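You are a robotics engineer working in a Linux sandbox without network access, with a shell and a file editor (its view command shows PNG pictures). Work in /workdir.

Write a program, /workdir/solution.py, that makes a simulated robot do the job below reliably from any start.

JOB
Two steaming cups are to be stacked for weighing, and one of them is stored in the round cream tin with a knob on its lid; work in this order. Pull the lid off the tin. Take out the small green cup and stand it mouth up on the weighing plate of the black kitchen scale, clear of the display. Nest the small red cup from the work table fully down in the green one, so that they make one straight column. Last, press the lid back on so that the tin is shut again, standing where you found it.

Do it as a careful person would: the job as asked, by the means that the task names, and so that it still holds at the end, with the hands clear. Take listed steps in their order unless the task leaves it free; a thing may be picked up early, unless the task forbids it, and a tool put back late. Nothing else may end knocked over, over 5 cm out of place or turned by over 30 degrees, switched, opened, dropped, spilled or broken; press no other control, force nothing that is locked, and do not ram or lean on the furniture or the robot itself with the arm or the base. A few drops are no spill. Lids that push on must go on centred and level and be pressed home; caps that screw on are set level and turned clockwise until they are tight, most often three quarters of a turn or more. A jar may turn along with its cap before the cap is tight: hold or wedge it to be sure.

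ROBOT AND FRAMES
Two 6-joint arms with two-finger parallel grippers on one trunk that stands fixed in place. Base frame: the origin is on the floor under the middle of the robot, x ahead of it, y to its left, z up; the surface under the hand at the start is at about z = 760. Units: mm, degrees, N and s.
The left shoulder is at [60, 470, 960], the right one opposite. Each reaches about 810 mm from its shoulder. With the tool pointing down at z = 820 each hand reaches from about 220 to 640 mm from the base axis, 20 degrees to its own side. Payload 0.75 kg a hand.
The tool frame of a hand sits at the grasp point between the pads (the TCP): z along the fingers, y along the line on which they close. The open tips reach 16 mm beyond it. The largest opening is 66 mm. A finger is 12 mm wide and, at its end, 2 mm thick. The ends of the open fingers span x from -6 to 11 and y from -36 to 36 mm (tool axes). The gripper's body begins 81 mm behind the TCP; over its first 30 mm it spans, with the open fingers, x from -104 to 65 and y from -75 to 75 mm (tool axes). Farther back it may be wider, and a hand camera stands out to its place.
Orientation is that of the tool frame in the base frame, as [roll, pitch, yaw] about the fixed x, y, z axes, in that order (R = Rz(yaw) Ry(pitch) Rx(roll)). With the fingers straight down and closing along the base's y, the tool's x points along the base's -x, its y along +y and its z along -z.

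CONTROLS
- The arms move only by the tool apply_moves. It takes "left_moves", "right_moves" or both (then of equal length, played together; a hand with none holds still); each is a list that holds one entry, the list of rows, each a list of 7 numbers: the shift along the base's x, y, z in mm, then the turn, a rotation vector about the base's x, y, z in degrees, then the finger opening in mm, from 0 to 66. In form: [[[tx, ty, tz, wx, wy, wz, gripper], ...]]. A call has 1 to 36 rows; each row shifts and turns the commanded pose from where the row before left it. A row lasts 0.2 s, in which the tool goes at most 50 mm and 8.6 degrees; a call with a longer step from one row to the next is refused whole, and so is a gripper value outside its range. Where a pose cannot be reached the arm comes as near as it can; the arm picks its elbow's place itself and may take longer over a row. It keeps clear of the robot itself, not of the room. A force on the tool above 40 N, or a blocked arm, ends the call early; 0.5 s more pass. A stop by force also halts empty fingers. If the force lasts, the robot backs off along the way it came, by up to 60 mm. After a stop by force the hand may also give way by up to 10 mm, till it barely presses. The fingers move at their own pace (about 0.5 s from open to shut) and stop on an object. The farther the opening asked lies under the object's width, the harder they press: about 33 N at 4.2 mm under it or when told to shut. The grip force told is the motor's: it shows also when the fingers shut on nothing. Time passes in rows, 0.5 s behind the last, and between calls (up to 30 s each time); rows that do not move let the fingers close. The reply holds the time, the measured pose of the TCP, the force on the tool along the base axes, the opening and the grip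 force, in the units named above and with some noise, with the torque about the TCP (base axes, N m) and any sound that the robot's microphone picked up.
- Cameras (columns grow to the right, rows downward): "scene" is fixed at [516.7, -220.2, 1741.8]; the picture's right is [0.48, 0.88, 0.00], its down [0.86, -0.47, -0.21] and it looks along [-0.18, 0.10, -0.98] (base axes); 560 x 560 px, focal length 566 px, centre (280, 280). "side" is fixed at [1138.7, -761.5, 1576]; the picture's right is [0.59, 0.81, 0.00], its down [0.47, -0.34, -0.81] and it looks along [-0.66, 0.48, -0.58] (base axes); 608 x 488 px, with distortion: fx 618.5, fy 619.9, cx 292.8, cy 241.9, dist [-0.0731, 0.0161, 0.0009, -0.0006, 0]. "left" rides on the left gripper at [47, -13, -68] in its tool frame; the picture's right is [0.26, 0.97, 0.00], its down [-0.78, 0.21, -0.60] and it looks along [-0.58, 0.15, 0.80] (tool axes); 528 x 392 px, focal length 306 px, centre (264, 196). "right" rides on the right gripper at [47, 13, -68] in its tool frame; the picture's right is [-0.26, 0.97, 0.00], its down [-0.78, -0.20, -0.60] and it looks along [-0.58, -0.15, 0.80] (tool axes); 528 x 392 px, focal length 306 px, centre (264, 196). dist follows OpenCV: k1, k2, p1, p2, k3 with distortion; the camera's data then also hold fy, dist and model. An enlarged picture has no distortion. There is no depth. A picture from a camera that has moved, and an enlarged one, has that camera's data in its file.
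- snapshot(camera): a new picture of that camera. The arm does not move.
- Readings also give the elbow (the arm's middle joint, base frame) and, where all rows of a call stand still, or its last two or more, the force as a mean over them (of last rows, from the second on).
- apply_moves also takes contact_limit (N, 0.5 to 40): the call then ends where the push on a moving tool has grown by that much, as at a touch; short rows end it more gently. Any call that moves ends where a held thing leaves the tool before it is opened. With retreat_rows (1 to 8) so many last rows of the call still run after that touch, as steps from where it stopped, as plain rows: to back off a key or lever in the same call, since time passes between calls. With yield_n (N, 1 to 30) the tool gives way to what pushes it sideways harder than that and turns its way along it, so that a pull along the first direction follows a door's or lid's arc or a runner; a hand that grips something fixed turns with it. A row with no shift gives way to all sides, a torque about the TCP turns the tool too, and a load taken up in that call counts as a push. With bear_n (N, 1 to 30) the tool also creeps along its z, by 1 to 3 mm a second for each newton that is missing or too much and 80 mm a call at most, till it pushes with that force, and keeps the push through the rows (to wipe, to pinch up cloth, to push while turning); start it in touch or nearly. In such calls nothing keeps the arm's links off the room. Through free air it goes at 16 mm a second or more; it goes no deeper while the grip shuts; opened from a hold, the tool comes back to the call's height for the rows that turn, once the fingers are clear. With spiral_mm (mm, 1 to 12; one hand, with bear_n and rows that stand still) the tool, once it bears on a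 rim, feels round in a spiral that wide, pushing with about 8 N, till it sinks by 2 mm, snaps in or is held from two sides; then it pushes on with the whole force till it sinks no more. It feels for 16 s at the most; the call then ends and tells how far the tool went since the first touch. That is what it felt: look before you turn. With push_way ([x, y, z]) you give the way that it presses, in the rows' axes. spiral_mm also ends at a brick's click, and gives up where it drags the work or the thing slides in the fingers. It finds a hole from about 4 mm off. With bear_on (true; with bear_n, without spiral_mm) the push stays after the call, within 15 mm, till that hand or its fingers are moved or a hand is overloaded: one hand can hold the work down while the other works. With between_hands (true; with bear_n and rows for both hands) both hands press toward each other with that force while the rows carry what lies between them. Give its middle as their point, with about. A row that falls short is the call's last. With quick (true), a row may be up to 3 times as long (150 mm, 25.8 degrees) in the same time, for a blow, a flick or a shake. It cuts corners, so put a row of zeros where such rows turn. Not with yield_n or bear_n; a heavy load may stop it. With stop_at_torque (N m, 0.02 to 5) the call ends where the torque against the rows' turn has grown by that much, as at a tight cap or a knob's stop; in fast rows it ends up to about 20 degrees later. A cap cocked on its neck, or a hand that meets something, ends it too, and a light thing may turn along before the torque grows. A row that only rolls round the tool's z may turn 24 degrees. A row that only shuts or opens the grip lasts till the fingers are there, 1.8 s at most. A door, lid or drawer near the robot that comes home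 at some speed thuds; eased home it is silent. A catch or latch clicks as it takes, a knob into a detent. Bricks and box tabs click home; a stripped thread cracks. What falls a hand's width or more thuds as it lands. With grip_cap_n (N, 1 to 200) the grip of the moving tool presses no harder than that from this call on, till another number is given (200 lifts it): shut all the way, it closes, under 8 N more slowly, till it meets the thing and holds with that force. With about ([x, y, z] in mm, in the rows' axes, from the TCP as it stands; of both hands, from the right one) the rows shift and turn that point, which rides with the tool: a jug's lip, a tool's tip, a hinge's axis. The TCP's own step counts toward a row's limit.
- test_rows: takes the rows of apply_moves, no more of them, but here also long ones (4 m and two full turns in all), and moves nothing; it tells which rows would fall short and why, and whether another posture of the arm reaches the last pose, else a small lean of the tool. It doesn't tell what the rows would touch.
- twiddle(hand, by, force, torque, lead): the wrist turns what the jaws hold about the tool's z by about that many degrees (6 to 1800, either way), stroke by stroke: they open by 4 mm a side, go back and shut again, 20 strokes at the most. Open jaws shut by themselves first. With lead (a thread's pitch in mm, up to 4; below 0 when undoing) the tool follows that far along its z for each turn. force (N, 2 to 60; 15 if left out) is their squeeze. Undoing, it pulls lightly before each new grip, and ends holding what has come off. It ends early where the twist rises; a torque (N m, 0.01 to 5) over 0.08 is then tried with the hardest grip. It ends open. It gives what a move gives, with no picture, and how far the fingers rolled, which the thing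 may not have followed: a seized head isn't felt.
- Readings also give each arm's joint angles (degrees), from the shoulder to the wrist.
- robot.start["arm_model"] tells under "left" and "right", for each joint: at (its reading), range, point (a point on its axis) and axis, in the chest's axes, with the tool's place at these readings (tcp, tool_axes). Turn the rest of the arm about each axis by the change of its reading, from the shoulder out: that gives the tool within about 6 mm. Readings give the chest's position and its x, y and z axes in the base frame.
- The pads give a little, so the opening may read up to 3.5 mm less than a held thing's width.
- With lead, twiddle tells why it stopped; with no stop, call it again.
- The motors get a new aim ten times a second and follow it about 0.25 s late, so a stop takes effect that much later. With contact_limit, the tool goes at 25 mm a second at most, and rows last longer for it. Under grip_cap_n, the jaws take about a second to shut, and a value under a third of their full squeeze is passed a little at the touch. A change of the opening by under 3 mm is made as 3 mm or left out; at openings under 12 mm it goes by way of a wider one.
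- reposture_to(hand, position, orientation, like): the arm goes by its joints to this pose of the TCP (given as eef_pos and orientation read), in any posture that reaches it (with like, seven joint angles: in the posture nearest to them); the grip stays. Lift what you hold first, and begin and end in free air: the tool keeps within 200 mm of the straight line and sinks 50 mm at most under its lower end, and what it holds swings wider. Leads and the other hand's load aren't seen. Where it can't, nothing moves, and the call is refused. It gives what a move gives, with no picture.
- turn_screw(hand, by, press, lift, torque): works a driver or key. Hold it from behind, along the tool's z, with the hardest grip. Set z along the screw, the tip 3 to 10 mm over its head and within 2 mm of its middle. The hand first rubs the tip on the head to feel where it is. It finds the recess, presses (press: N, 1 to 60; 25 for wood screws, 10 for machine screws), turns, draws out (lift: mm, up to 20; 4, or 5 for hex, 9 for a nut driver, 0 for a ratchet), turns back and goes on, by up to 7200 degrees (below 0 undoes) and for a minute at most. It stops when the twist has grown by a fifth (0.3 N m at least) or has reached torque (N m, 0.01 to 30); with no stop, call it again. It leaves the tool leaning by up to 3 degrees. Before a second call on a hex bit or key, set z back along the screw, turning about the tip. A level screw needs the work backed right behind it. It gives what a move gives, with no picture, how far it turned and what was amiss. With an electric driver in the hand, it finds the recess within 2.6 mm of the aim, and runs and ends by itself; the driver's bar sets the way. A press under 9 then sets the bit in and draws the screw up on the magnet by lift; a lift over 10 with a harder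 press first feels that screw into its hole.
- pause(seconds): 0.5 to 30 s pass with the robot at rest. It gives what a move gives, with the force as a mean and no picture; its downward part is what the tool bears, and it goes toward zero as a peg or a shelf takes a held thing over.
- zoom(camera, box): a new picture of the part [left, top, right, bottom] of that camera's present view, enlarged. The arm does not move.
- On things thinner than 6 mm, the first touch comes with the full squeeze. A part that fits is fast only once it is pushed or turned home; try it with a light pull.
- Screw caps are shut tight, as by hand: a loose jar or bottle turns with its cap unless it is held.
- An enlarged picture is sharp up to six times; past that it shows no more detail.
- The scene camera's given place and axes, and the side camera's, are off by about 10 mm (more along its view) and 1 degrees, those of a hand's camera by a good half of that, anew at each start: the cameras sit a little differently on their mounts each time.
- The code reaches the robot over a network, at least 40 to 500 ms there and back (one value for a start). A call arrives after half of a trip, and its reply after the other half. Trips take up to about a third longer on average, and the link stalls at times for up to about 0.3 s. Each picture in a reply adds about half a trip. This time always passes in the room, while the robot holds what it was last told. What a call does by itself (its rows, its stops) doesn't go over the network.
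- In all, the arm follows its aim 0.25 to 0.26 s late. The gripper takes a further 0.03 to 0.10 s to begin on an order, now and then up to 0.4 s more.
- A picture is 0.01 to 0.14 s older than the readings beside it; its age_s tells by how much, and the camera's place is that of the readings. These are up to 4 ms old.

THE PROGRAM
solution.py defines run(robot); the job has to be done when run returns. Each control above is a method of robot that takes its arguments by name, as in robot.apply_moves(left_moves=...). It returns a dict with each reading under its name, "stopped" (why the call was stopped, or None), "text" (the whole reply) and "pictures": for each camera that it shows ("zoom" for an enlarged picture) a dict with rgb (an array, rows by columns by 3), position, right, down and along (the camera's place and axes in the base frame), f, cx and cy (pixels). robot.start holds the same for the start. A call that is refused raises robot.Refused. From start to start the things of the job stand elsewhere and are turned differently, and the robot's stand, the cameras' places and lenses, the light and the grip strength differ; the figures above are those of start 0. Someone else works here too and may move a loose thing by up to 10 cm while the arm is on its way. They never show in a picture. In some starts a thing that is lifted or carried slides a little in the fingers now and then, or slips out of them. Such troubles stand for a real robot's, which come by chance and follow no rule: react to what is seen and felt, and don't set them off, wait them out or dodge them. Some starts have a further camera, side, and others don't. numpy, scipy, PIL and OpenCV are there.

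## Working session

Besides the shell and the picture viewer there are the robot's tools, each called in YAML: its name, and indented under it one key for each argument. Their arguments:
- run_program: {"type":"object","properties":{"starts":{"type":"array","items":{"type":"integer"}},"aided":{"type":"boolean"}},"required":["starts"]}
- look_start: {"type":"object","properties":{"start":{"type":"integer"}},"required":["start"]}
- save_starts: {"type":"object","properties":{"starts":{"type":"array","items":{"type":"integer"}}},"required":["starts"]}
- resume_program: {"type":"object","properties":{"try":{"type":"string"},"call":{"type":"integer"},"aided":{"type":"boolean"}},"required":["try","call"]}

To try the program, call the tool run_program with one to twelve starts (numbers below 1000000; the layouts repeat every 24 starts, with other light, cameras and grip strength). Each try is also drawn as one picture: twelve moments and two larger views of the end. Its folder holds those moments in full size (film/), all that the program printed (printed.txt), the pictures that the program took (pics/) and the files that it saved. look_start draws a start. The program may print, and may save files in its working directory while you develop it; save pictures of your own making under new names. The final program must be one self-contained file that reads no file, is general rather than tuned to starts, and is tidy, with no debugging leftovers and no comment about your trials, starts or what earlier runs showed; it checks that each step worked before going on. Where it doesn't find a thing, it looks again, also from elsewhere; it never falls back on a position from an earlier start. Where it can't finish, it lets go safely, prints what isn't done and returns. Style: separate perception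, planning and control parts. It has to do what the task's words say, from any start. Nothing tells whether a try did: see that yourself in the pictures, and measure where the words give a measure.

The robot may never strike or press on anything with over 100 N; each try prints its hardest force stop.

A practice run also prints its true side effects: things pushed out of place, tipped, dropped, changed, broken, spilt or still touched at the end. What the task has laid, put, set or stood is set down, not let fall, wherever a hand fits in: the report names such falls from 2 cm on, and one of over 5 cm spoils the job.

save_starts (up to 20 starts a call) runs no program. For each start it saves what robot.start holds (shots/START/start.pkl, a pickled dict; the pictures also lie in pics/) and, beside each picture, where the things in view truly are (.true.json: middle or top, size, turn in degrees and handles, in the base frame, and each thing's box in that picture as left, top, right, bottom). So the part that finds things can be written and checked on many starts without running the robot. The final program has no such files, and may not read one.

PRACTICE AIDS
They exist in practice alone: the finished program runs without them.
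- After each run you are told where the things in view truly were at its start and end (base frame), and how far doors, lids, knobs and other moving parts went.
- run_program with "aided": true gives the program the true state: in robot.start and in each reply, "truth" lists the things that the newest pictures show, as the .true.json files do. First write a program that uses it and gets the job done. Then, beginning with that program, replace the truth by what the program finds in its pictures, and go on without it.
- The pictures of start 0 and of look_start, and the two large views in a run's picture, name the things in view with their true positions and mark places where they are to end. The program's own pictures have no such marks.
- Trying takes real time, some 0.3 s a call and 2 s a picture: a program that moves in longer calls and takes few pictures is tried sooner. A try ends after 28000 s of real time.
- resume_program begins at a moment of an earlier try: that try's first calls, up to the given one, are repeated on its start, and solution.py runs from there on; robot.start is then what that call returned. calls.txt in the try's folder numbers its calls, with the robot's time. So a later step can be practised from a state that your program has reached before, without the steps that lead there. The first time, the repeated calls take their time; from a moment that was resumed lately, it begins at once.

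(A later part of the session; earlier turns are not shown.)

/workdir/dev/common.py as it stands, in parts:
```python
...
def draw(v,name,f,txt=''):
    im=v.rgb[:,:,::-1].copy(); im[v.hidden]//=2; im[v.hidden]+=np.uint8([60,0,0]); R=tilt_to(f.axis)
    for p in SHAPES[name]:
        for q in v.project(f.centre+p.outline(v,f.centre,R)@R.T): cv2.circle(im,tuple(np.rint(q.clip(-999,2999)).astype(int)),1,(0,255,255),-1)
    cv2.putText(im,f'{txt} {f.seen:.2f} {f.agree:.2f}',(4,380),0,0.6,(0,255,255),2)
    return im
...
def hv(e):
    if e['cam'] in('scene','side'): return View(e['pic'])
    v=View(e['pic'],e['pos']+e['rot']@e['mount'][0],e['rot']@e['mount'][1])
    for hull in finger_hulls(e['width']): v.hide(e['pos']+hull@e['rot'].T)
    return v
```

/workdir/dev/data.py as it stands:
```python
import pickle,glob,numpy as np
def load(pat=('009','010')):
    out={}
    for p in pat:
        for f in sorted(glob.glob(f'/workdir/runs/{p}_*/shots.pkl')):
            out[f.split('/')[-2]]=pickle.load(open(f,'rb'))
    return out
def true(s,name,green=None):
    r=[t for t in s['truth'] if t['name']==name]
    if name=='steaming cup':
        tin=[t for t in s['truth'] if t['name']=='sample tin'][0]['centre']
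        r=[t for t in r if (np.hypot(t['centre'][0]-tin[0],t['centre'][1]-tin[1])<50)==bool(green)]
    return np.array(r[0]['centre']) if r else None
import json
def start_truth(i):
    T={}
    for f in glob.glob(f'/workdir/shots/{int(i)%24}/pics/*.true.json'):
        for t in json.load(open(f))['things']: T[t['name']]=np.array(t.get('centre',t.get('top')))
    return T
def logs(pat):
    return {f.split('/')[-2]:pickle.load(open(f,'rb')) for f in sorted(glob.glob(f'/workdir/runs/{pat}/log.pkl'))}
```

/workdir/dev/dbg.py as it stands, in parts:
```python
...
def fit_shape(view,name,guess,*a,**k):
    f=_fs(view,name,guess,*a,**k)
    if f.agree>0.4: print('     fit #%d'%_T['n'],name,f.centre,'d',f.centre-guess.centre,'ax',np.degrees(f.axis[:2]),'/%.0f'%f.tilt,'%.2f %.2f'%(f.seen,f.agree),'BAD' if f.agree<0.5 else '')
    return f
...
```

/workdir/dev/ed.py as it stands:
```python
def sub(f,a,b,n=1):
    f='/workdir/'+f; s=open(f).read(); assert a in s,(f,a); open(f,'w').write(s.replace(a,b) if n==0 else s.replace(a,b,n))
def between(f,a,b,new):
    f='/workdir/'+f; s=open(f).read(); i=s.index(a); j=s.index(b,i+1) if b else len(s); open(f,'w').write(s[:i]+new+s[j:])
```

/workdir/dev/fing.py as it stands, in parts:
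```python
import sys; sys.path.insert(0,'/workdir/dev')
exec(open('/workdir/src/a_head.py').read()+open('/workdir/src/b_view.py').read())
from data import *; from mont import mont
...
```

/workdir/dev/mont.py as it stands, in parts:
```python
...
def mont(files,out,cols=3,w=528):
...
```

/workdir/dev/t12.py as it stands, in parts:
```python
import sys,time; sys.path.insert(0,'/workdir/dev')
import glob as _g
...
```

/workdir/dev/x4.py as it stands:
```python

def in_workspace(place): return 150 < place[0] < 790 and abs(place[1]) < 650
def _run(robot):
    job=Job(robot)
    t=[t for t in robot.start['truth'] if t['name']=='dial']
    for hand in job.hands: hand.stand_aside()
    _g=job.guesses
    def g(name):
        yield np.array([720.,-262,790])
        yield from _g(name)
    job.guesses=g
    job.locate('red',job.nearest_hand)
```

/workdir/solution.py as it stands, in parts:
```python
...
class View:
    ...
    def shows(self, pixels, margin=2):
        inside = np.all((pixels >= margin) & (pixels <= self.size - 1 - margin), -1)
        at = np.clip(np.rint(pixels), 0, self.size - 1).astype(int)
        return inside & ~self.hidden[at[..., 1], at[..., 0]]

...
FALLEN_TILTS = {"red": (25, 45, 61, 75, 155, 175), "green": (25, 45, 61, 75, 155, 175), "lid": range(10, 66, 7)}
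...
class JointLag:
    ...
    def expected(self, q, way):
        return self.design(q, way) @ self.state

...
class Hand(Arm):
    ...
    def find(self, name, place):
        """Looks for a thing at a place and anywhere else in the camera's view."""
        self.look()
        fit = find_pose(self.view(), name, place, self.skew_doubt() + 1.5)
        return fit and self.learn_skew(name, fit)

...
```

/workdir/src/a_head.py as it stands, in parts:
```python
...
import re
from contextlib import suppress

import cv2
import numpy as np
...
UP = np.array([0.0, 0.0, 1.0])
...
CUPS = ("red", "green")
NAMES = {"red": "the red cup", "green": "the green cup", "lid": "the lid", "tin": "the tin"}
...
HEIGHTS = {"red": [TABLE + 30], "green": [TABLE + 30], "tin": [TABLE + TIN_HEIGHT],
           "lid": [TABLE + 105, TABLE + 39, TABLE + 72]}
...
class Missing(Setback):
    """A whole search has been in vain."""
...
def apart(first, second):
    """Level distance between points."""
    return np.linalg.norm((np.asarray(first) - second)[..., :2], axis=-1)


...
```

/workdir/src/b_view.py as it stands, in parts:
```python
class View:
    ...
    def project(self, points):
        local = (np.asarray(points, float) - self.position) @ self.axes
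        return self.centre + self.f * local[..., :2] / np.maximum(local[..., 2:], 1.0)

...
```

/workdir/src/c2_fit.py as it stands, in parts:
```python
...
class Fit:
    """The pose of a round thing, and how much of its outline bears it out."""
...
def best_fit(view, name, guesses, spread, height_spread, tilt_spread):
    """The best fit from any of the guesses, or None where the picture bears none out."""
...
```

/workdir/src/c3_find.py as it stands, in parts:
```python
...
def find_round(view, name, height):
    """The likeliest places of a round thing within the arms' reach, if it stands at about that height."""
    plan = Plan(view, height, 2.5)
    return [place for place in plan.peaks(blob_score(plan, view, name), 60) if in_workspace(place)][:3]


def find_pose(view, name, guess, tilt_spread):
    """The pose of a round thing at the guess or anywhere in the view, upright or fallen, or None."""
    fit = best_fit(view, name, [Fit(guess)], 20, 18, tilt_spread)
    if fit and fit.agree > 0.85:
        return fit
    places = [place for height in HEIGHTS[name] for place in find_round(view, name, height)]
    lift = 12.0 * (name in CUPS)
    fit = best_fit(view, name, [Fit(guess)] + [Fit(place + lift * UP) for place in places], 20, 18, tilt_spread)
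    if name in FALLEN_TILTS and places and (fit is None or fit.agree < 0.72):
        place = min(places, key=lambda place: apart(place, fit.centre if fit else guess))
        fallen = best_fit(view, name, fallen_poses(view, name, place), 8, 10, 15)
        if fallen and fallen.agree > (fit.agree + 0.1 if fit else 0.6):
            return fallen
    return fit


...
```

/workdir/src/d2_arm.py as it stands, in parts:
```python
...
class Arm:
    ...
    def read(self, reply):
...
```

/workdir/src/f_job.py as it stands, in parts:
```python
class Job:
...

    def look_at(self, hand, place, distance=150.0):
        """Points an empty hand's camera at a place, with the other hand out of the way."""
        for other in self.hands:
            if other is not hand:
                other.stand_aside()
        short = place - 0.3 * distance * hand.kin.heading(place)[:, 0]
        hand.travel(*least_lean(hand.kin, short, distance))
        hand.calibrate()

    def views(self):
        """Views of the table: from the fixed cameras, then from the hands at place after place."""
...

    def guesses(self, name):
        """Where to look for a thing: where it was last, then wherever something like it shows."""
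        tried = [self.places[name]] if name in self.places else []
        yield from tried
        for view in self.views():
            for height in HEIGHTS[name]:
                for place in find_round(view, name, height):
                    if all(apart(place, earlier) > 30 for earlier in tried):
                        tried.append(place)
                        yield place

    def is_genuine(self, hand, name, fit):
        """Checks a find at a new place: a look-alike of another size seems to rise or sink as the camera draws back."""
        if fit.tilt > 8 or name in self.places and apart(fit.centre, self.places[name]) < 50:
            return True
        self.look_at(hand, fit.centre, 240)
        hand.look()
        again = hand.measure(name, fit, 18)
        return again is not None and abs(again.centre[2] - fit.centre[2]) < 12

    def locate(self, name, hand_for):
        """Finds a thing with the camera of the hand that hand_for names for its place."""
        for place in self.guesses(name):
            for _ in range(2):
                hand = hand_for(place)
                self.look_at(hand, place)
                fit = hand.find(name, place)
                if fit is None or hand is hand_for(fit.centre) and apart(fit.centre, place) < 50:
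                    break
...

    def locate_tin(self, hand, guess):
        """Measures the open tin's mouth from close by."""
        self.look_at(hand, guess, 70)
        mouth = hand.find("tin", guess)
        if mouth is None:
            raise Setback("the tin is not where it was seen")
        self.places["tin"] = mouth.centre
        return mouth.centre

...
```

run_program:
  starts: [9,51,57]
  aided: true

```text
start 9: the program ran to its end; ended at 22 s after 12 calls; force stops 0; side effects: none; picture: runs/039_start9/film.png
truly, at the start (base frame, mm): sample tin middle [328.0, -160.0, 800.0], turned -90.0 degrees; kitchen scale pan top [346.0, 40.0, 778.0], turned -90.0 degrees; steaming cup middle [315.0, 175.0, 775.0], turned 99.0 degrees; lid middle [328.0, -160.0, 848.0], turned -90.0 degrees; kitchen scale middle [328.0, 40.0, 769.0], turned -90.0 degrees; kitchen scale tare button middle [242.0, -15.0, 779.0], slid to -0.0 (shut 0.0, open 2.0); dial middle [718.0, -270.0, 808.0], turned to 0.0 degrees (shut 0.0, open 355.0); kitchen timer middle [718.0, -270.0, 777.0], turned -90.0 degrees
truly, at the end (base frame, mm): sample tin middle [328.0, -160.0, 800.0], turned -90.0 degrees; kitchen scale pan top [346.0, 40.0, 778.0], turned -90.0 degrees; steaming cup middle [315.0, 175.0, 775.0], turned 99.0 degrees; dial middle [718.0, -270.0, 808.0], turned to 0.0 degrees (shut 0.0, open 355.0); kitchen timer middle [718.0, -270.0, 777.0], turned -90.0 degrees; raw noodle nest middle [307.0, 513.0, 769.0]; raw noodle nest middle [367.0, 455.0, 769.0]; die cap middle [420.0, 582.0, 797.0], turned -127.0 degrees; noodle press barrel middle [455.0, 555.0, 799.0], turned -127.0 degrees; raw noodle nest middle [401.0, 577.0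, 768.0]; mesh steaming mat middle [405.0, 556.0, 767.0], its own corners [[321.0, 707.0, 774.0], [269.0, 444.0, 774.0], [540.0, 462.0, 765.0], [544.0, 694.0, 773.0]], 100% lying open; lid middle [328.0, -160.0, 848.0], turned -90.0 degrees; bamboo tray middle [426.0, 549.0, 765.0], turned -57.0 degrees; noodle press plunger middle [490.0, 528.0, 800.0], turned -127.0 degrees
truly, parts that move: kitchen scale tare button slides from 0 (shut) to 2 (open) mm: -0 at the start, -0 to -0 on the way, -0 at the end; dial turns from 0 (shut) to 355 (open) degrees: 0 at the start, 0 to 0 on the way, 0 at the end

start 51: the program ran to its end; ended at 24 s after 14 calls; force stops 0; side effects: none; picture: runs/039_start51/film.png
truly, at the start (base frame, mm): sample tin middle [338.0, -110.0, 800.0], turned -90.0 degrees; kitchen scale pan top [356.0, 90.0, 778.0], turned -90.0 degrees; steaming cup middle [314.0, 236.0, 775.0], turned 65.0 degrees; lid middle [338.0, -110.0, 848.0], turned -90.0 degrees; kitchen scale middle [338.0, 90.0, 769.0], turned -90.0 degrees; kitchen scale tare button middle [252.0, 35.0, 779.0], slid to -0.0 (shut 0.0, open 2.0)
truly, at the end (base frame, mm): sample tin middle [338.0, -110.0, 800.0], turned -90.0 degrees; kitchen scale pan top [356.0, 90.0, 778.0], turned -90.0 degrees; steaming cup middle [314.0, 236.0, 775.0], turned 65.0 degrees; dial middle [728.0, -220.0, 808.0], turned to 0.0 degrees (shut 0.0, open 355.0); kitchen timer middle [728.0, -220.0, 777.0], turned -90.0 degrees; raw noodle nest middle [317.0, 505.0, 769.0]; raw noodle nest middle [257.0, 563.0, 769.0]; noodle press barrel middle [405.0, 605.0, 799.0], turned -127.0 degrees; die cap middle [370.0, 632.0, 797.0], turned -127.0 degrees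; noodle press plunger middle [440.0, 578.0, 800.0], turned -127.0 degrees; mesh steaming mat middle [355.0, 606.0, 767.0], its own corners [[271.0, 757.0, 774.0], [219.0, 494.0, 774.0], [490.0, 512.0, 765.0], [494.0, 744.0, 773.0]], 100% lying open; bamboo tray middle [376.0, 599.0, 765.0], turned -57.0 degrees; raw noodle nest middle [351.0, 627.0, 768.0]; lid middle [338.0, -110.0, 848.0], turned -90.0 degrees; raw noodle nest middle [273.0, 664.0, 769.0]; raw noodle nest middle [340.0, 722.0, 770.0]
truly, parts that move: kitchen scale tare button slides from 0 (shut) to 2 (open) mm: -0 at the start, -0 to -0 on the way, -0 at the end; dial turns from 0 (shut) to 355 (open) degrees: 0 at the start, 0 to 0 on the way, 0 at the end

start 57: the program ran to its end; ended at 34 s after 22 calls; force stops 0; side effects: none; picture: runs/039_start57/film.png
truly, at the start (base frame, mm): sample tin middle [328.0, -160.0, 800.0], turned -90.0 degrees; kitchen scale pan top [346.0, 40.0, 778.0], turned -90.0 degrees; steaming cup middle [315.0, 175.0, 775.0], turned 99.0 degrees; kitchen scale middle [328.0, 40.0, 769.0], turned -90.0 degrees; lid middle [328.0, -160.0, 848.0], turned -90.0 degrees; kitchen scale tare button middle [242.0, -15.0, 779.0], slid to -0.0 (shut 0.0, open 2.0); raw noodle nest middle [367.0, 455.0, 769.0]
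truly, at the end (base frame, mm): sample tin middle [328.0, -160.0, 800.0], turned -90.0 degrees; kitchen scale pan top [346.0, 40.0, 778.0], turned -90.0 degrees; steaming cup middle [315.0, 175.0, 775.0], turned 99.0 degrees; kitchen scale middle [328.0, 40.0, 769.0], turned -90.0 degrees; kitchen scale tare button middle [242.0, -15.0, 779.0], slid to -0.0 (shut 0.0, open 2.0); raw noodle nest middle [367.0, 455.0, 769.0]; raw noodle nest middle [307.0, 513.0, 769.0]; lid middle [328.0, -160.0, 848.0], turned -90.0 degrees; noodle press barrel middle [455.0, 555.0, 799.0], turned -127.0 degrees; noodle press plunger middle [490.0, 528.0, 800.0], turned -127.0 degrees; bamboo tray middle [426.0, 549.0, 765.0], turned -57.0 degrees; mesh steaming mat middle [405.0, 556.0, 767.0], its own corners [[321.0, 707.0, 774.0], [269.0, 444.0, 774.0], [540.0, 462.0, 765.0], [544.0, 694.0, 773.0]], 100% lying open
truly, parts that move: kitchen scale tare button slides from 0 (shut) to 2 (open) mm: -0 at the start, -0 to -0 on the way, -0 at the end; dial turns from 0 (shut) to 355 (open) degrees: 0 at the start, 0 to 0 on the way, 0 at the end
```

```bash
cd /workdir; cat runs/039_start*/dbg.txt | cut -c1-170
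```

```text
 #2 t=6 locate red
     fit #10 red [ 755.2 -216.9  805.1] d [-12.3  -1.9   3.1] ax [0.  2.1] /2 1.00 0.51 
     fit #10 red [ 758.5 -215.9  803.1] d [ 3.4  0.9 -2.1] ax [1.1 1.3] /2 1.00 0.51 
     fit #10 red [ 754.1 -221.7  790.7] d [ 4.5  4.2 -2.5] ax [ -1.1 -13.1] /167 1.00 0.42 BAD
     fit #10 red [ 746.4 -221.5  792.7] d [-1.9  3.2 -0.5] ax [-16.6 -11.5] /159 1.00 0.54 
     fit #10 red [ 761.6 -219.9  782.2] d [ 1.5  2.8 -2.9] ax [ -2.4 -15.5] /164 1.00 0.42 BAD
     fit #10 red [ 755.4 -215.3  783.6] d [-6.1  3.4 -0.5] ax [-10.9  -4.7] /168 1.00 0.43 BAD
     fit #10 red [ 753.8 -216.6  785.4] d [-8.1  1.5  1.3] ax [-10.9  -6.1] /167 1.00 0.44 BAD
     fit #10 red [ 752.3 -218.2  787.1] d [-8.5  0.6  3.1] ax [-10.6  -8. ] /167 1.00 0.43 BAD
     fit #10 red [ 752.3 -218.5  787.2] d [-8.8  0.3  3.2] ax [-10.9  -8.6] /166 1.00 0.51 
     fit #10 red [ 752.4 -218.1  787.1] d [-8.1  0.5  3. ] ax [-11.2  -7.6] /166 1.00 0.49 BAD
     fit #10 red [ 754.3 -217.   785.3] d [-7.5  1.5  1.3] ax [-9.9 -6.9] /168 1.00 0.42 BAD
     fit #10 red [ 752.3 -218.2  787.2] d [-7.8  0.3  3.2] ax [-10.9  -7.5] /167 1.00 0.49 BAD
     fit #10 red [ 748.2 -220.4  791. ] d [-4.1 -1.9  3.8] ax [-15. -10.] /162 1.00 0.44 BAD
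     fit #10 red [ 746.2 -221.3  792.9] d [-0.2  0.2  0.2] ax [-16.9 -10.9] /159 1.00 0.59 
     fit #12 red [ 744.8 -211.9  814.2] d [-10.4   1.2   5.7] ax [-2.1  0. ] /2 1.00 0.48 BAD
     fit #12 red [ 744.5 -212.1  814.2] d [-0.3 -0.2  0.1] ax [-2.5 -0.2] /3 1.00 0.48 BAD
     fit #12 red [ 744.8 -211.9  814.2] d [-10.4   1.2   5.7] ax [-2.1  0. ] /2 1.00 0.48 BAD
     fit #12 red [ 754.2 -209.   809. ] d [-13.3  -1.5   7. ] ax [1.3 0.5] /1 1.00 0.51 
     fit #12 red [ 754.4 -209.1  808.9] d [ 0.2 -0.1 -0. ] ax [1.6 0.4] /2 1.00 0.48 BAD
     fit #12 red [ 738.8 -216.4  802.6] d [-0.   2.2  1.5] ax [-17.9 -14.2] /157 1.00 0.44 BAD
     fit #12 red [ 740.8 -213.6  798.8] d [ 2.8  3.5 -2.3] ax [-17.7  -5.9] /161 1.00 0.49 BAD
     fit #12 red [ 746.3 -211.6  794.3] d [ 6.1  8.1 -6.8] ax [-11.2  -4.1] /168 1.00 0.41 BAD
     fit #12 red [ 745.4 -212.2  795. ] d [-5.4  0.7  2.9] ax [-11.4  -5.2] /167 1.00 0.50 
     fit #12 red [ 746.7 -211.2  793.8] d [-4.6  2.1  1.7] ax [-12.   -3.2] /168 1.00 0.43 BAD
     fit #12 red [ 747.  -211.7  794. ] d [-4.9  1.8  2. ] ax [-10.5  -4.1] /169 1.00 0.42 BAD
     fit #12 red [ 743.  -212.8  796.9] d [-7.9  0.4  4.8] ax [-15.1  -5.3] /164 1.00 0.42 BAD
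     fit #12 red [ 750.4 -209.3  790.5] d [-0.5  8.2 -2.6] ax [-10.   -1.8] /170 1.00 0.42 BAD
     fit #12 red [ 746.1 -211.9  794.7] d [-4.7  0.6  2.6] ax [-11.1  -4.5] /168 1.00 0.44 BAD
     fit #12 red [ 746.7 -212.   794.3] d [-5.6  1.4  2.3] ax [-10.8  -4.3] /168 1.00 0.42 BAD
     fit #12 red [ 747.2 -209.9  793.1] d [-3.6  2.2  1. ] ax [-12.   -1.2] /168 1.00 0.43 BAD
     fit #12 red [ 748.3 -211.3  792.7] d [-9.9  2.2  5.3] ax [-10.4  -4.2] /169 1.00 0.44 BAD
     fit #14 red [ 760.1 -216.8  811.5] d [ 4.6 -8.2 -0.5] ax [-0.5  0.1] /0 1.00 0.60 
     fit #14 red [ 760.1 -216.9  811.3] d [ 0.  -0.1 -0.2] ax [-0.9 -0.3] /1 1.00 0.59 
   at [ 755.5 -208.5  812. ] /0.6 right skew [ 1.9 -1.1  0. ]  tin[338,-110,800] cup[314,236,775] lid[338,-110,848]
 #2 t=5 locate red
     fit #10 red [ 730.1 -262.7  807.2] d [10.1 -0.7 17.2] ax [-0.3  2.6] /3 1.00 0.43 BAD
     fit #10 red [ 727.  -262.9  809.6] d [-3.1 -0.2  2.4] ax [-1.   3.5] /4 1.00 0.46 BAD
     fit #10 red [ 730.1 -262.7  807.2] d [10.1 -0.7 17.2] ax [-0.3  2.6] /3 1.00 0.43 BAD
     fit #10 red [ 730.4 -262.8  807. ] d [-14.6   2.2   5. ] ax [-0.2  2.3] /2 1.00 0.49 BAD
     fit #10 red [ 726.7 -262.9  809.6] d [-3.7 -0.1  2.6] ax [-1.4  3.7] /4 1.00 0.41 BAD
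     fit #10 red [ 774.  -263.6  777.6] d [ 3.7  1.2 -2.9] ax [ 28.2 -12.3] /32 1.00 0.42 BAD
     fit #10 red [ 766.1 -260.   784.1] d [-4.7  1.9  3.6] ax [46.6  1. ] /54 1.00 0.43 BAD
     fit #20 red [299.3 175.  790.3] d [-15.7  12.5   0.3] ax [6.3 2.5] /7 1.00 0.79 
     fit #20 red [299.2 175.1 790.5] d [-0.   0.1  0.2] ax [6.6 2.4] /7 1.00 0.86 
     fit #22 red [314.1 174.9 794.2] d [ 0.5 -5.4  1.8] ax [1.  1.4] /2 1.00 0.92 
   at [313.6 180.3 792.4] /0.9 left skew [ 7.  -1.7  0. ]  tin[328,-160,800] cup[315,175,775] ale[328,40,769] lid[328,-160,848]
 #2 t=5 locate red
     fit #10 red [ 731.7 -263.3  807.3] d [11.7 -1.3 17.3] ax [-0.2  2.5] /3 1.00 0.50 
     fit #10 red [ 732.  -263.4  807.2] d [ 0.2 -0.  -0.1] ax [0.1 2.4] /2 1.00 0.52 
     fit #10 red [ 731.7 -263.3  807.3] d [11.7 -1.3 17.3] ax [-0.2  2.5] /3 1.00 0.50 
     fit #10 red [ 732.5 -263.4  806.9] d [-15.    1.6   4.9] ax [0.5 2.1] /2 1.00 0.58 
     fit #10 red [ 731.3 -263.3  807.6] d [-1.2  0.1  0.7] ax [-0.2  2.7] /3 1.00 0.53 
     fit #10 red [ 783.8 -265.2  769. ] d [ 8.5  0.6 -8.8] ax [ 50.1 -11.8] /64 1.00 0.42 BAD
     fit #10 red [ 765.9 -261.6  787. ] d [-0.1  1.9 -1.5] ax [40.5 -0.8] /45 1.00 0.53 
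     fit #10 red [ 716.7 -265.5  808.1] d [-5.3  1.7  1. ] ax [-56.3  -9.8] /85 1.00 0.49 BAD
     fit #10 red [ 741.9 -257.5  784.3] d [ 4.4  6.4 -8.8] ax [19.  15.7] /155 1.00 0.42 BAD
     fit #10 red [ 712.6 -267.4  812.9] d [-4.  -1.9  4.8] ax [-56.  -11.5] /86 1.00 0.51 
     fit #10 red [ 767.6 -262.1  785.7] d [ 1.7 -0.6 -1.4] ax [40.7 -2.5] /45 1.00 0.57 
     fit #12 red [ 722.8 -260.2  816.6] d [-10.6  -0.3   6.6] ax [-5.4  1.2] /6 1.00 0.58 
     fit #12 red [ 719.7 -261.6  819.8] d [-3.1 -1.5  3.2] ax [-5.8 -1.8] /6 1.00 0.63 
   at [ 733.4 -259.9  809.9] /0.3 right skew [1.6 3.3 0. ]  tin[328,-160,800] cup[315,175,775] lid[328,-160,848]
```

```bash
cd /workdir; cat > dev/t32.py <<'E'
import glob,re,numpy as np
out={'red':[],'lid':[]}
for f in sorted(glob.glob('/workdir/runs/0[23]*_start*/dbg.txt')):
    if '/039' in f: continue
    t=open(f).read()
    for name in out:
        m=re.search(r'locate %s\n(.*?)   at \[\s*(\S+)\s+(\S+)\s+(\S+?)\s*\]'%name,t,re.S)
        if m:
            ag=[float(a) for a in re.findall(r'fit #\d+ %s.*? \d\.\d\d (\d\.\d\d)'%name,m.group(1))]
            last=re.findall(r'fit #(\d+)',m.group(1))
            ag=[float(a) for a in re.findall(r'fit #%s %s.*? \d\.\d\d (\d\.\d\d)'%(last[0],name),m.group(1))]
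            out[name].append((float(m.group(4)),max(ag),f.split('/')[-2]))
for n,o in out.items():
    o.sort(); print(n,len(o),o[:3],o[-4:]); o.sort(key=lambda x:x[1]); print('  ',o[:8])
E
python dev/t32.py
```

```text
red 75 [(786.9, 0.9, '029_start24'), (787.1, 0.86, '033_start48'), (787.2, 0.88, '028_start24')] [(792.5, 0.93, '025_start18'), (792.5, 0.94, '021_start8'), (792.6, 0.98, '032_start42'), (803.0, 0.98, '021_start5')]
   [(789.6, 0.74, '034_start49'), (791.6, 0.77, '023_start20'), (791.6, 0.78, '022_start20'), (791.1, 0.79, '028_start25'), (792.2, 0.79, '022_start8'), (789.4, 0.81, '021_start0'), (791.0, 0.81, '025_start44'), (787.3, 0.82, '021_start1')]
lid 82 [(857.8, 0.53, '025_start44'), (860.0, 0.54, '021_start1'), (862.2, 0.86, '025_start23')] [(866.7, 0.8, '031_start33'), (866.7, 0.96, '038_start9'), (866.8, 0.27, '023_start9'), (866.9, 0.73, '025_start21')]
   [(866.8, 0.27, '023_start9'), (864.5, 0.42, '023_start10'), (864.4, 0.43, '038_start58'), (862.7, 0.45, '021_start5'), (857.8, 0.53, '025_start44'), (860.0, 0.54, '021_start1'), (866.4, 0.61, '038_start57'), (864.3, 0.65, '024_start12')]
```

```bash
cd /workdir; grep -A8 "locate red" runs/021_start5/dbg.txt | head -24 | cut -c1-200; grep -B3 -A14 "locate lid" runs/025_start44/dbg.txt | head -40 | cut -c1-200
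```

```text
 #71 t=96 locate red
     fit #74 red [414.9 218.3 801.3] d [-0.1 -1.7  1.3] ax [4.9 1.8] 1.00 0.98 
   at [425.9 222.4 803. ] left skew [ 3.8 -2.6  0. ] UNMOUNTED tin[449,-126,800] cup[470,55,793] cup[432,214,775] ale[450,74,769] lid[466,-373,782]
 #74 t=100 take_cup red left
     fit #79 red [434.2 220.9 801. ] d [ 8.3 -1.5 -2. ] ax [-1.8  0.8] 0.78 0.76 
     fit #81 red [433.8 221.  801.3] d [-0.2  0.1 -0.4] ax [-0.2  0.6] 0.79 0.85 
     fit #83 red [433.3 221.2 801. ] d [-0.4  0.1  0.1] ax [-0.4  0.4] 0.79 0.77 
     fit #89 red [436.1 221.8 829.8] d [ 1.2  1.1 -0. ] ax [-0.5  0.1] 0.54 0.00 BAD
     fit #89 red [436.8 230.9 817.9] d [  1.9  10.1 -11.9] ax [ 0.5 -9.3] 0.64 0.53 
--
 #93 t=122 locate red
     fit #96 red [422.7 224.5 801.8] d [ 0.2 -0.5  1.8] ax [ 1.9 -0.8] 1.00 0.98 
   at [426.  223.1 802.7] left skew [ 4.2 -2.1  0. ] UNMOUNTED tin[449,-126,800] cup[470,55,793] cup[432,214,775] ale[450,74,769] lid[466,-373,782]
 #96 t=126 take_cup red left
     fit #101 red [434.6 221.  800.3] d [ 8.6 -2.1 -2.4] ax [-1.1  0.1] 0.78 0.64 
     fit #103 red [434.  221.1 800.8] d [-0.4  0.1 -0.3] ax [-0.3  0.6] 0.78 0.80 
     fit #109 red [440.7 235.7 829.9] d [ 6.8 13.8  0. ] ax [-0.1  0.2] 0.58 0.04 BAD
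     fit #109 red [437.4 231.8 818.6] d [  3.4   9.9 -11.3] ax [ 1.  -9.7] 0.61 0.55 
Trying again: the red cup is not in the fingers
--
 #113 t=147 locate red
     fit #116 red [423.3 224.2 802.1] d [-1.7 -0.8  2.1] ax [ 1.9 -0.6] 1.00 1.00 
   at [426.7 223.  802.9] left skew [ 4.4 -2.4  0. ] UNMOUNTED tin[449,-126,800] cup[470,55,793] cup[432,214,775] ale[450,74,769] lid[466,-373,782]
 #116 t=151 take_cup red left
#0 t=0 open_tin
 #0 t=0 locate lid
     fit #10 lid [ 450.4 -287.4  855.5] d [  2.9 -22.4  -9.5] ax [ 1.4 -1.2] /2 1.00 0.42 BAD
     fit #10 lid [ 449.5 -287.8  857.7] d [ 4.5  2.2 -7.3] ax [0.4 0.3] /1 1.00 0.41 BAD
     fit #10 lid [ 450.1 -287.5  856.3] d [-0.4 -0.1  0.8] ax [ 1.9 -1.4] /2 1.00 0.53 
   at [ 455.3 -291.3  857.8] /0.0 right skew [-2.1 -1.   0. ]  tin[450,-282,800] cup[527,79,775] lid[450,-282,848] ale[450,-82,769]
 #10 t=15 find_spot lid right
   spot [ 442. -500.  799.]
 #12 t=20 locate lid
     fit #14 lid [ 452.6 -291.   862.1] d [-2.7  0.3  4.3] ax [0.3 1.4] /1 1.00 0.43 BAD
     fit #14 lid [ 451.6 -291.4  864.6] d [ 1.6  1.1 -0.4] ax [0.1 2.3] /2 1.00 0.71 
     fit #14 lid [ 451.6 -291.4  864.6] d [-0.   0.  -0.1] ax [0.  2.5] /2 1.00 0.65 
   at [ 451.8 -287.1  865.4] /0.6 right skew [-0.6 -1.8  0. ]  tin[450,-282,800] cup[527,79,775] lid[450,-282,848] ale[450,-82,769]
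 #14 t=22 take_lid right
     fit #17 lid [ 451.  -284.2  865.4] d [-0.8  3.  -0. ] ax [-0.5  0.6] /1 0.52 0.82 
     fit #20 lid [ 451.1 -283.8  865.1] d [ 0.4 -0.  -0.4] ax [0.2 0.1] /0 0.45 0.75 
     fit #20 lid [ 451.1 -283.8  865.1] d [ 0.  0. -0.] ax [0.2 0.2] /0 0.45 0.75 
     fit #22 lid [ 451.1 -283.7  864.9] d [ 0.   0.1 -0.2] ax [0.1 0.2] /0 0.43 0.81 
  heard 24 : pop
     fit #26 lid [ 450.6 -284.1  892.4] d [ 0.   0.1 -0.1] ax [-0.4 -0.1] /0 0.40 0.79 
     fit #26 lid [ 450.6 -284.1  892.4] d [ 0.   0.  -0.1] ax [-0.4 -0.1] /0 0.40 0.77 
   load [2.8 0.  7.1] [0.4 0.1] w 20.2 tin[450,-282,800] cup[527,79,775] lid[450,-282,875] ale[450,-82,769]
 #26 t=36 set_down right
--
   load [ 2.8 -0.   7.1] [0.4 0. ] w 20.2 tin[450,-282,800] cup[527,79,775] lid[438,-500,820]
   gap -0.6 F [-0.   1.1 13.2]
#40 t=54 open_tin
 #40 t=54 locate lid
     fit #42 lid [ 441.1 -501.8  798.5] d [-0.2 -1.8  0.1] ax [0.3 0.3] /0 1.00 0.81 
     fit #42 lid [ 441.1 -501.8  798.5] d [ 1.1  0.7 -0.5] ax [0.3 0.3] /0 1.00 0.82 
   at [ 441.8 -500.9  798.7] /0.0 right skew [ 0.5 -2.1  0. ]  tin[450,-282,800] cup[527,79,775] lid[440,-500,782]
#42 t=56 place_green
 #42 t=56 locate green
     fit #44 green [ 451.7 -284.4  793.6] d [-0.1  2.8  4.6] ax [0.1 1.1] /1 1.00 0.91 
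     fit #44 green [ 451.7 -284.4  793.6] d [ 1.7 -1.9 -8.4] ax [0.1 1.2] /1 1.00 0.91 
   at [ 451.8 -282.7  793.8] /0.5 right skew [ 1.1 -2.4  0. ]  tin[450,-282,800] cup[450,-282,779] cup[527,79,775] lid[440,-500,782] ale[450,-82,769]
 #44 t=58 survey_plate green
     scale #46 (array([464. , -65.8, 778. ]), 'ag 0.68')
   plate [468.3 -83.4 778. ] tin[450,-282,800] cup[450,-282,779] cup[527,79,775] lid[440,-500,782]
 #46 t=61 take_cup green right
```

```bash
cd /workdir; cat > dev/t33.py <<'E'
from common import *
import pickle,re
rows=[];ims=[]
for d in sorted(glob.glob('/workdir/runs/03[0-8]_start*')+glob.glob('/workdir/runs/02[4-9]_start*')):
    try: L=pickle.load(open(d+'/log.pkl','rb')); t=open(d+'/dbg.txt').read()
    except Exception: continue
    m=re.search(r'locate lid\n(.*?)   at ',t,re.S)
    if not m: continue
    fits=re.findall(r'fit #(\d+) lid.*? \d\.\d\d (\d\.\d\d)',m.group(1))
    by={}
    for n,a in fits: by[int(n)]=max(by.get(int(n),0),float(a))
    if min(by.values())<0.7: print(d.split('/')[-1],by)
E
cd dev; python t33.py
```

```text
024_start12 {10: 0.65}
025_start44 {10: 0.53}
033_start47 {10: 0.67}
033_start48 {10: 0.69}
034_start49 {10: 0.68}
038_start221 {10: 0.72, 12: 0.42, 18: 0.65, 20: 0.66}
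038_start243 {10: 0.71, 12: 0.67}
038_start55 {10: 0.67, 12: 0.73}
038_start56 {10: 0.9, 12: 0.68}
038_start57 {10: 0.61, 12: 0.68}
038_start58 {10: 0.43, 14: 0.79, 16: 0.61, 18: 0.56}
```

```bash
cd /workdir; head -32 runs/038_start58/dbg.txt | cut -c1-170; cat > dev/t34.py <<'E'
from common import *
import pickle,re
ims=[]
for d,n in (('038_start58',10),('038_start58',18),('038_start221',12),('025_start44',10),('038_start57',10),('024_start12',10)):
    L=pickle.load(open('/workdir/runs/'+d+'/log.pkl','rb'))
    e=[e for e in L if e['n']==n][0]; v=hv(e)
    tr=[np.array(t['handles'][0]) for t in e['truth'] if t['name']=='lid'][0]
    f=best_fit(v,'lid',[Fit(tr)],20,18,5.5) or fit_shape(v,'lid',Fit(tr),20,18,5.5)
    c=np.rint(v.project(f.centre-20*UP)).astype(int)
    im=draw(v,'lid',f,d)
    a=cv2.getRectSubPix(im,(260,220),tuple(map(float,c)))
    ims.append(cv2.resize(a,None,fx=2,fy=2,interpolation=cv2.INTER_CUBIC)); print(d,n,f.centre-tr,f.tilt,f.agree)
mont(ims,'/workdir/view/a.png',3,520)
E
cd dev; python t34.py
```

```text
#0 t=0 open_tin
 #0 t=0 locate lid
     fit #10 lid [ 457.3 -305.5  853.2] d [ 12.3   4.5 -11.8] ax [-0.7  2.1] /2 1.00 0.41 BAD
     fit #10 lid [ 457.3 -305.5  853.2] d [ 12.3   4.5 -11.8] ax [-0.7  2.1] /2 1.00 0.41 BAD
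     fit #10 lid [ 455.8 -306.3  856.6] d [ 3.3  3.7 -8.4] ax [-0.   2.3] /2 1.00 0.42 BAD
     fit #10 lid [ 457.5 -305.4  852.8] d [-7.5 -0.4 20.8] ax [-0.7  2. ] /2 1.00 0.43 BAD
     fit #10 lid [ 457.4 -305.5  853.1] d [-0.1 -0.1  0.3] ax [-0.8  2.1] /2 1.00 0.41 BAD
     fit #14 lid [ 452.4 -302.5  856.7] d [ 2.4  2.5 -8.3] ax [-1.1  1.3] /2 0.47 0.40 BAD
     fit #14 lid [ 451.6 -302.5  863. ] d [-0.8 -0.   6.3] ax [-0.3  4.3] /4 0.47 0.79 
     fit #16 lid [ 454.5 -295.9  864.5] d [-2.7 -0.8  6.6] ax [-0.3  0.3] /0 1.00 0.59 
     fit #16 lid [ 454.6 -295.9  864.6] d [ 2.1  1.6 -0.4] ax [-0.2  0.3] /0 1.00 0.61 
     fit #16 lid [ 458.  -294.6  856. ] d [-9.5  0.4 24. ] ax [-0.5 -1.9] /2 1.00 0.45 BAD
     fit #16 lid [ 454.6 -295.9  864.5] d [-0.  0. -0.] ax [-0.2  0.3] /0 1.00 0.59 
     fit #18 lid [ 454.2 -296.4  864.3] d [ 0.2 -1.1 -0.1] ax [ 0.1 -0.3] /0 1.00 0.56 
   at [ 454.  -295.3  864.4] /0.0 right skew [ 4.2 -1.1  0. ]  tin[450,-294,800] cup[318,148,775] lid[450,-294,848] ale[450,-94,769]
 #18 t=29 find_spot lid right
   spot [ 454. -464.  799.]
 #20 t=31 locate lid
     fit #22 lid [ 453.3 -296.2  864.4] d [-0.7 -0.9 -0. ] ax [-0.2  0.2] /0 1.00 0.57 
     fit #22 lid [ 453.3 -296.2  864.4] d [-0. -0.  0.] ax [-0.2  0.2] /0 1.00 0.61 
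     fit #22 lid [ 453.3 -296.2  864.4] d [-0.7 -0.9 -0. ] ax [-0.2  0.2] /0 1.00 0.57 
     fit #22 lid [ 453.4 -296.3  864.4] d [ 0.9  1.2 -0.6] ax [-0.1  0.1] /0 1.00 0.61 
     fit #22 lid [ 453.3 -296.2  864.4] d [-0.1  0.   0. ] ax [-0.2  0.2] /0 1.00 0.58 
     fit #22 lid [ 457.2 -295.7  854.7] d [-0.6  0.5  2.7] ax [ 0.8 -5. ] /5 1.00 0.41 BAD
     fit #22 lid [ 453.9 -296.   862.9] d [-3.3 -0.3  8.1] ax [-0.5 -0.3] /1 1.00 0.46 BAD
   at [ 453.1 -296.   864.3] /0.0 right skew [ 4.3 -1.   0. ]  tin[450,-294,800] cup[318,148,775] lid[450,-294,848] ale[450,-94,769]
 #22 t=33 take_lid right
     fit #25 lid [ 452.7 -294.8  864. ] d [-0.3  1.1 -0.3] ax [-0.2 -0.1] /0 0.48 0.66 
     fit #25 lid [ 452.8 -294.8  864. ] d [ 0.  0. -0.] ax [-0.3 -0.1] /0 0.48 0.69 
     fit #28 lid [ 452.9 -294.3  863.6] d [ 0.3  0.5 -0.4] ax [ 0.3 -0.3] /0 0.40 0.73 
     fit #28 lid [ 452.9 -294.3  863.6] d [ 0. -0.  0.] ax [ 0.3 -0.4] /0 0.40 0.75 
  heard 30 : pop
038_start58 10 [  5.9 -12.2  -8.6] 2.224442290838135 0.425
038_start58 18 [ 4.3 -2.5 -0.7] 0.41566545940070215 0.575
038_start221 12 [  8.2 -10.   -2.3] 0.8380316230727733 0.6833333333333333
025_start44 10 [-3.2 -6.4 -0.7] 1.8999531524151205 0.7416666666666667
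038_start57 10 [-0.8  3.7  2. ] 0.8351329243906821 0.6
024_start12 10 [ 9.8 -8.4 -0. ] 3.180095947997231 0.6166666666666667
```

View /workdir/view/a.png

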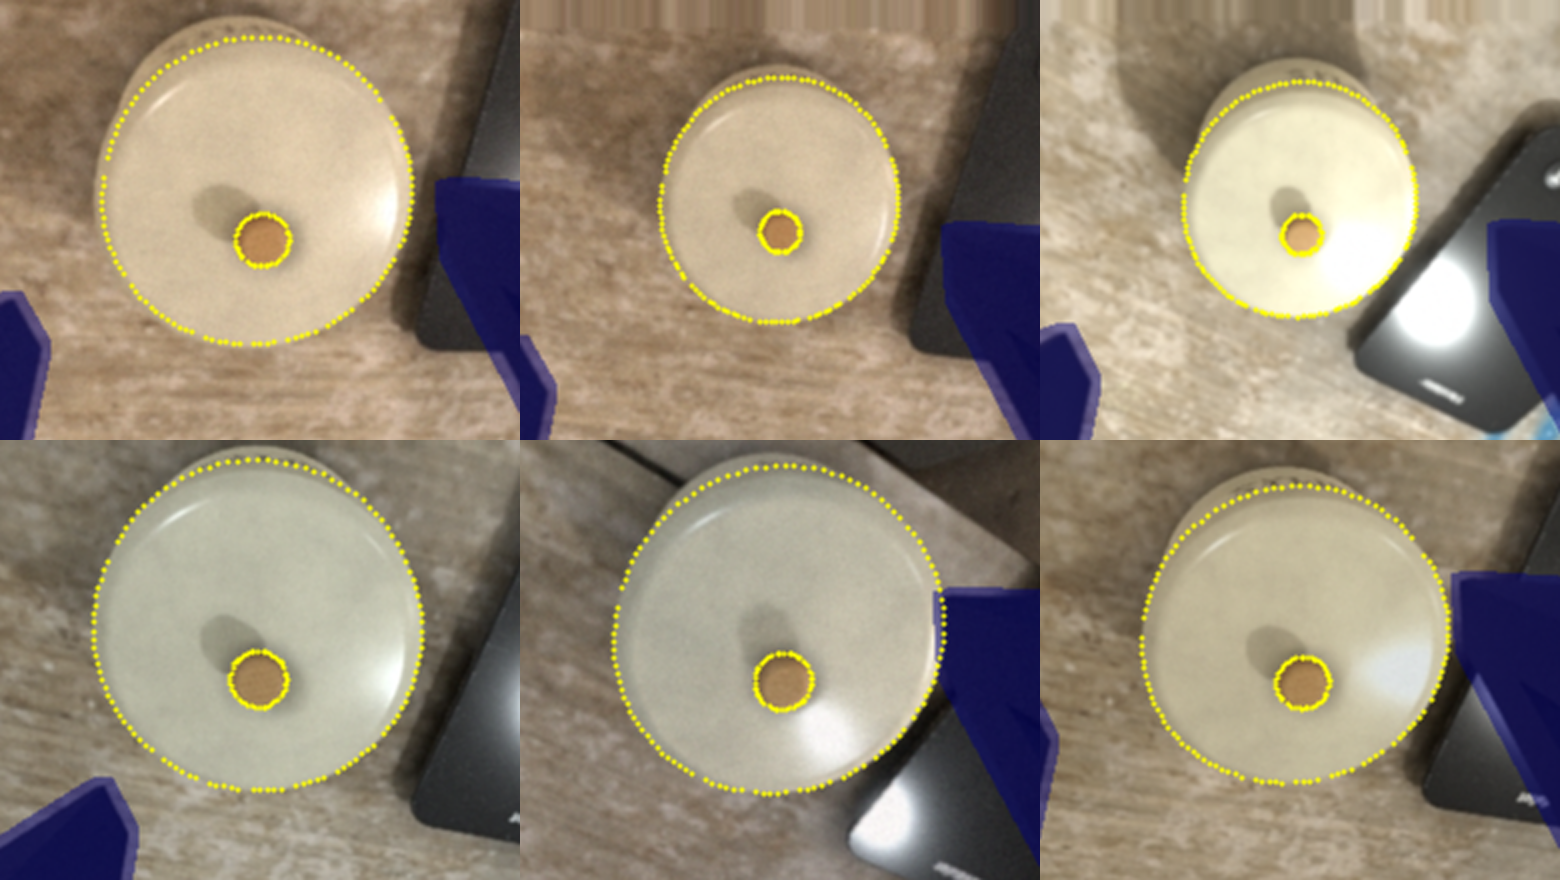

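```bash
cd /workdir; cat > dev/t35.py <<'E'
from common import *
import pickle,re
cases=[]
for d in sorted(glob.glob('/workdir/runs/03[3-8]_start*')+glob.glob('/workdir/runs/02[45]_start*')):
    try: L=pickle.load(open(d+'/log.pkl','rb')); t=open(d+'/dbg.txt').read()
    except Exception: continue
    m=re.search(r'locate lid\n(.*?) take_lid',t,re.S)
    if not m: continue
    for n in sorted(set(map(int,re.findall(r'fit #(\d+) lid',m.group(1))))):
        e=[e for e in L if e['n']==n][0]
        tr=[np.array(t['handles'][0]) for t in e['truth'] if t['name']=='lid']
        if tr: cases.append((d.split('/')[-1],n,hv(e),tr[0]))
pickle.dump([(a,b,v.__dict__,t) for a,b,v,t in cases],open('/tmp/lidcases.pkl','wb'))
rng=np.random.default_rng(0)
res={k:[] for k in (18,4,1.5)}
for d,n,v,tr in cases:
    g=tr+np.r_[rng.normal(0,8,2),0]
    for k in res:
        f=fit_shape(v,'lid',Fit(g),20,k,5.5)
        if 0.3<f.agree<0.8:
            f2=fit_shape(v,'lid',f,4,8,5.5); f=max(f,f2,key=lambda f:f.agree)
        res[k].append((f.agree,f.centre[2]-tr[2]))
for k,r in res.items():
    r=np.array(r); print(k,len(r),np.round(np.sort(r[:,0])[:10],2).tolist(),np.round(r[:,0].mean(),3),np.round(np.sort(np.abs(r[:,1]))[-5:],1))
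E
cd dev; python t35.py
```

```text
18 82 [0.11, 0.22, 0.36, 0.41, 0.42, 0.43, 0.48, 0.52, 0.55, 0.57] 0.704 [12.9 13.1 14.9 15.6 15.9]
4 82 [0.08, 0.34, 0.57, 0.57, 0.57, 0.58, 0.62, 0.62, 0.62, 0.63] 0.726 [2.8 2.8 2.9 4.4 4.7]
1.5 82 [0.06, 0.14, 0.29, 0.55, 0.58, 0.59, 0.62, 0.62, 0.63, 0.63] 0.72 [2.6 2.6 2.9 3.2 4.2]
```

```bash
cd /workdir; cat > /tmp/e2.py <<'E'
import sys; sys.path.insert(0,'/workdir/dev')
from ed import *
between('src/c3_find.py','    fit = best_fit(view, name, [Fit(guess)], 20, 18','    if name in FALLEN_TILTS','''    expected = best_fit(view, name, [Fit(guess)], 20, 4, tilt_spread)
    if expected and expected.agree > 0.85:
        return expected
    places = [place for height in HEIGHTS[name] for place in find_round(view, name, height)]
    guesses = [Fit(guess)] + [Fit(place + 12 * (name in CUPS) * UP) for place in places]
    anywhere = best_fit(view, name, guesses, 20, 18, tilt_spread)
    fit = max(filter(None, (expected, anywhere)), key=lambda fit: fit.agree, default=None)
''')
between('src/f_job.py','    def guesses(self','    def locate_tin','''    def guesses(self, name):
        """Where to look for a thing: where it was last, then wherever something like it shows."""
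        if name in self.places:
            yield self.places[name]
        for view in self.views():
            tried = []
            for place in (place for height in HEIGHTS[name] for place in find_round(view, name, height)):
                if all(apart(place, earlier) > 30 for earlier in tried):
                    tried.append(place)
                    yield place

    def locate(self, name, hand_for):
        """Finds a thing with the camera of the hand that hand_for names for its place.
        At first sight it has to stand at its usual height, which rules out look-alikes."""
        for place, distance in zip(self.guesses(name), cycle((150, 200, 125))):
            for _ in range(2):
                hand = hand_for(place)
                self.look_at(hand, place, distance)
                fit = hand.find(name, place)
                if fit is None or hand is hand_for(fit.centre) and apart(fit.centre, place) < 50:
                    break
                place = fit.centre
            if fit and (name in self.places or abs(fit.centre[2] - HEIGHTS[name][0]) < 11):
                self.places[name] = fit.centre
                return hand, fit
        raise Missing(f"{NAMES[name]} is not to be found")

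''')
sub('src/f_job.py','def look_at(self, hand, place, distance=150.0)','def look_at(self, hand, place, distance)')
sub('src/a_head.py','from contextlib import suppress\n','from contextlib import suppress\nfrom itertools import cycle\n')
E
python /tmp/e2.py; grep -n "look_at(" src/*; sed -n 55,78p src/c3_find.py;  cat src/*.py dev/dbg.py dev/x4.py > solution.py
```

```text
src/f_job.py:27:    def look_at(self, hand, place, distance):
src/f_job.py:44:            self.look_at(hand, np.array([x, y, TABLE]), 300)
src/f_job.py:65:                self.look_at(hand, place, distance)
src/f_job.py:77:        self.look_at(hand, guess, 70)
src/f_job.py:105:            self.look_at(hand, at_height(near, TABLE) + shift, 300)
    plan = Plan(view, height, 2.5)
    return [place for place in plan.peaks(blob_score(plan, view, name), 60) if in_workspace(place)][:3]


def find_pose(view, name, guess, tilt_spread):
    """The pose of a round thing at the guess or anywhere in the view, upright or fallen, or None."""
    expected = best_fit(view, name, [Fit(guess)], 20, 4, tilt_spread)
    if expected and expected.agree > 0.85:
        return expected
    places = [place for height in HEIGHTS[name] for place in find_round(view, name, height)]
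    guesses = [Fit(guess)] + [Fit(place + 12 * (name in CUPS) * UP) for place in places]
    anywhere = best_fit(view, name, guesses, 20, 18, tilt_spread)
    fit = max(filter(None, (expected, anywhere)), key=lambda fit: fit.agree, default=None)
    if name in FALLEN_TILTS and places and (fit is None or fit.agree < 0.72):
        place = min(places, key=lambda place: apart(place, fit.centre if fit else guess))
        fallen = best_fit(view, name, fallen_poses(view, name, place), 8, 10, 15)
        if fallen and fallen.agree > (fit.agree + 0.1 if fit else 0.6):
            return fallen
    return fit


def box_outline(half, corner, spacing):
    """Points along the sides of a level rectangle, short of its corners, and their outward normals."""
    points, normals = [], []
```

run_program:
  starts: [51,57]
  aided: true

```text
start 51: the program ran to its end; ended at 45 s after 25 calls; force stops 0; side effects: none; picture: runs/040_start51/film.png
truly, at the start (base frame, mm): sample tin middle [338.0, -110.0, 800.0], turned -90.0 degrees; kitchen scale pan top [356.0, 90.0, 778.0], turned -90.0 degrees; steaming cup middle [314.0, 236.0, 775.0], turned 65.0 degrees; lid middle [338.0, -110.0, 848.0], turned -90.0 degrees; kitchen scale middle [338.0, 90.0, 769.0], turned -90.0 degrees; kitchen scale tare button middle [252.0, 35.0, 779.0], slid to -0.0 (shut 0.0, open 2.0)
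truly, at the end (base frame, mm): sample tin middle [338.0, -110.0, 800.0], turned -90.0 degrees; kitchen scale pan top [356.0, 90.0, 778.0], turned -90.0 degrees; steaming cup middle [314.0, 236.0, 775.0], turned 65.0 degrees; kitchen scale middle [338.0, 90.0, 769.0], turned -90.0 degrees; raw noodle nest middle [317.0, 505.0, 769.0]; kitchen scale tare button middle [252.0, 35.0, 779.0], slid to -0.0 (shut 0.0, open 2.0); raw noodle nest middle [257.0, 563.0, 769.0]; noodle press plunger middle [440.0, 578.0, 800.0], turned -127.0 degrees; noodle press barrel middle [405.0, 605.0, 799.0], turned -127.0 degrees; bamboo tray middle [376.0, 599.0, 765.0], turned -57.0 degrees; mesh steaming mat middle [355.0, 606.0, 767.0], its own corners [[271.0, 757.0, 774.0], [219.0, 494.0, 774.0], [490.0, 512.0, 765.0], [494.0, 744.0, 773.0]], 100% lying open; raw noodle nest middle [351.0, 627.0, 768.0]; die cap middle [370.0, 632.0, 797.0], turned -127.0 degrees; lid middle [338.0, -110.0, 848.0], turned -90.0 degrees; raw noodle nest middle [273.0, 664.0, 769.0]
truly, parts that move: kitchen scale tare button slides from 0 (shut) to 2 (open) mm: -0 at the start, -0 to -0 on the way, -0 at the end; dial turns from 0 (shut) to 355 (open) degrees: 0 at the start, 0 to 0 on the way, 0 at the end

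start 57: the program ran to its end; ended at 31 s after 19 calls; force stops 0; side effects: none; picture: runs/040_start57/film.png
truly, at the start (base frame, mm): sample tin middle [328.0, -160.0, 800.0], turned -90.0 degrees; kitchen scale pan top [346.0, 40.0, 778.0], turned -90.0 degrees; steaming cup middle [315.0, 175.0, 775.0], turned 99.0 degrees; kitchen scale middle [328.0, 40.0, 769.0], turned -90.0 degrees; lid middle [328.0, -160.0, 848.0], turned -90.0 degrees; kitchen scale tare button middle [242.0, -15.0, 779.0], slid to -0.0 (shut 0.0, open 2.0); raw noodle nest middle [367.0, 455.0, 769.0]
truly, at the end (base frame, mm): sample tin middle [328.0, -160.0, 800.0], turned -90.0 degrees; kitchen scale pan top [346.0, 40.0, 778.0], turned -90.0 degrees; steaming cup middle [315.0, 175.0, 775.0], turned 99.0 degrees; kitchen scale middle [328.0, 40.0, 769.0], turned -90.0 degrees; kitchen scale tare button middle [242.0, -15.0, 779.0], slid to -0.0 (shut 0.0, open 2.0); raw noodle nest middle [367.0, 455.0, 769.0]; raw noodle nest middle [307.0, 513.0, 769.0]; lid middle [328.0, -160.0, 848.0], turned -90.0 degrees; noodle press plunger middle [490.0, 528.0, 800.0], turned -127.0 degrees; noodle press barrel middle [455.0, 555.0, 799.0], turned -127.0 degrees; bamboo tray middle [426.0, 549.0, 765.0], turned -57.0 degrees; mesh steaming mat middle [405.0, 556.0, 767.0], its own corners [[321.0, 707.0, 774.0], [269.0, 444.0, 774.0], [540.0, 462.0, 765.0], [544.0, 694.0, 773.0]], 100% lying open
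truly, parts that move: kitchen scale tare button slides from 0 (shut) to 2 (open) mm: -0 at the start, -0 to -0 on the way, -0 at the end; dial turns from 0 (shut) to 355 (open) degrees: 0 at the start, 0 to 0 on the way, 0 at the end
```

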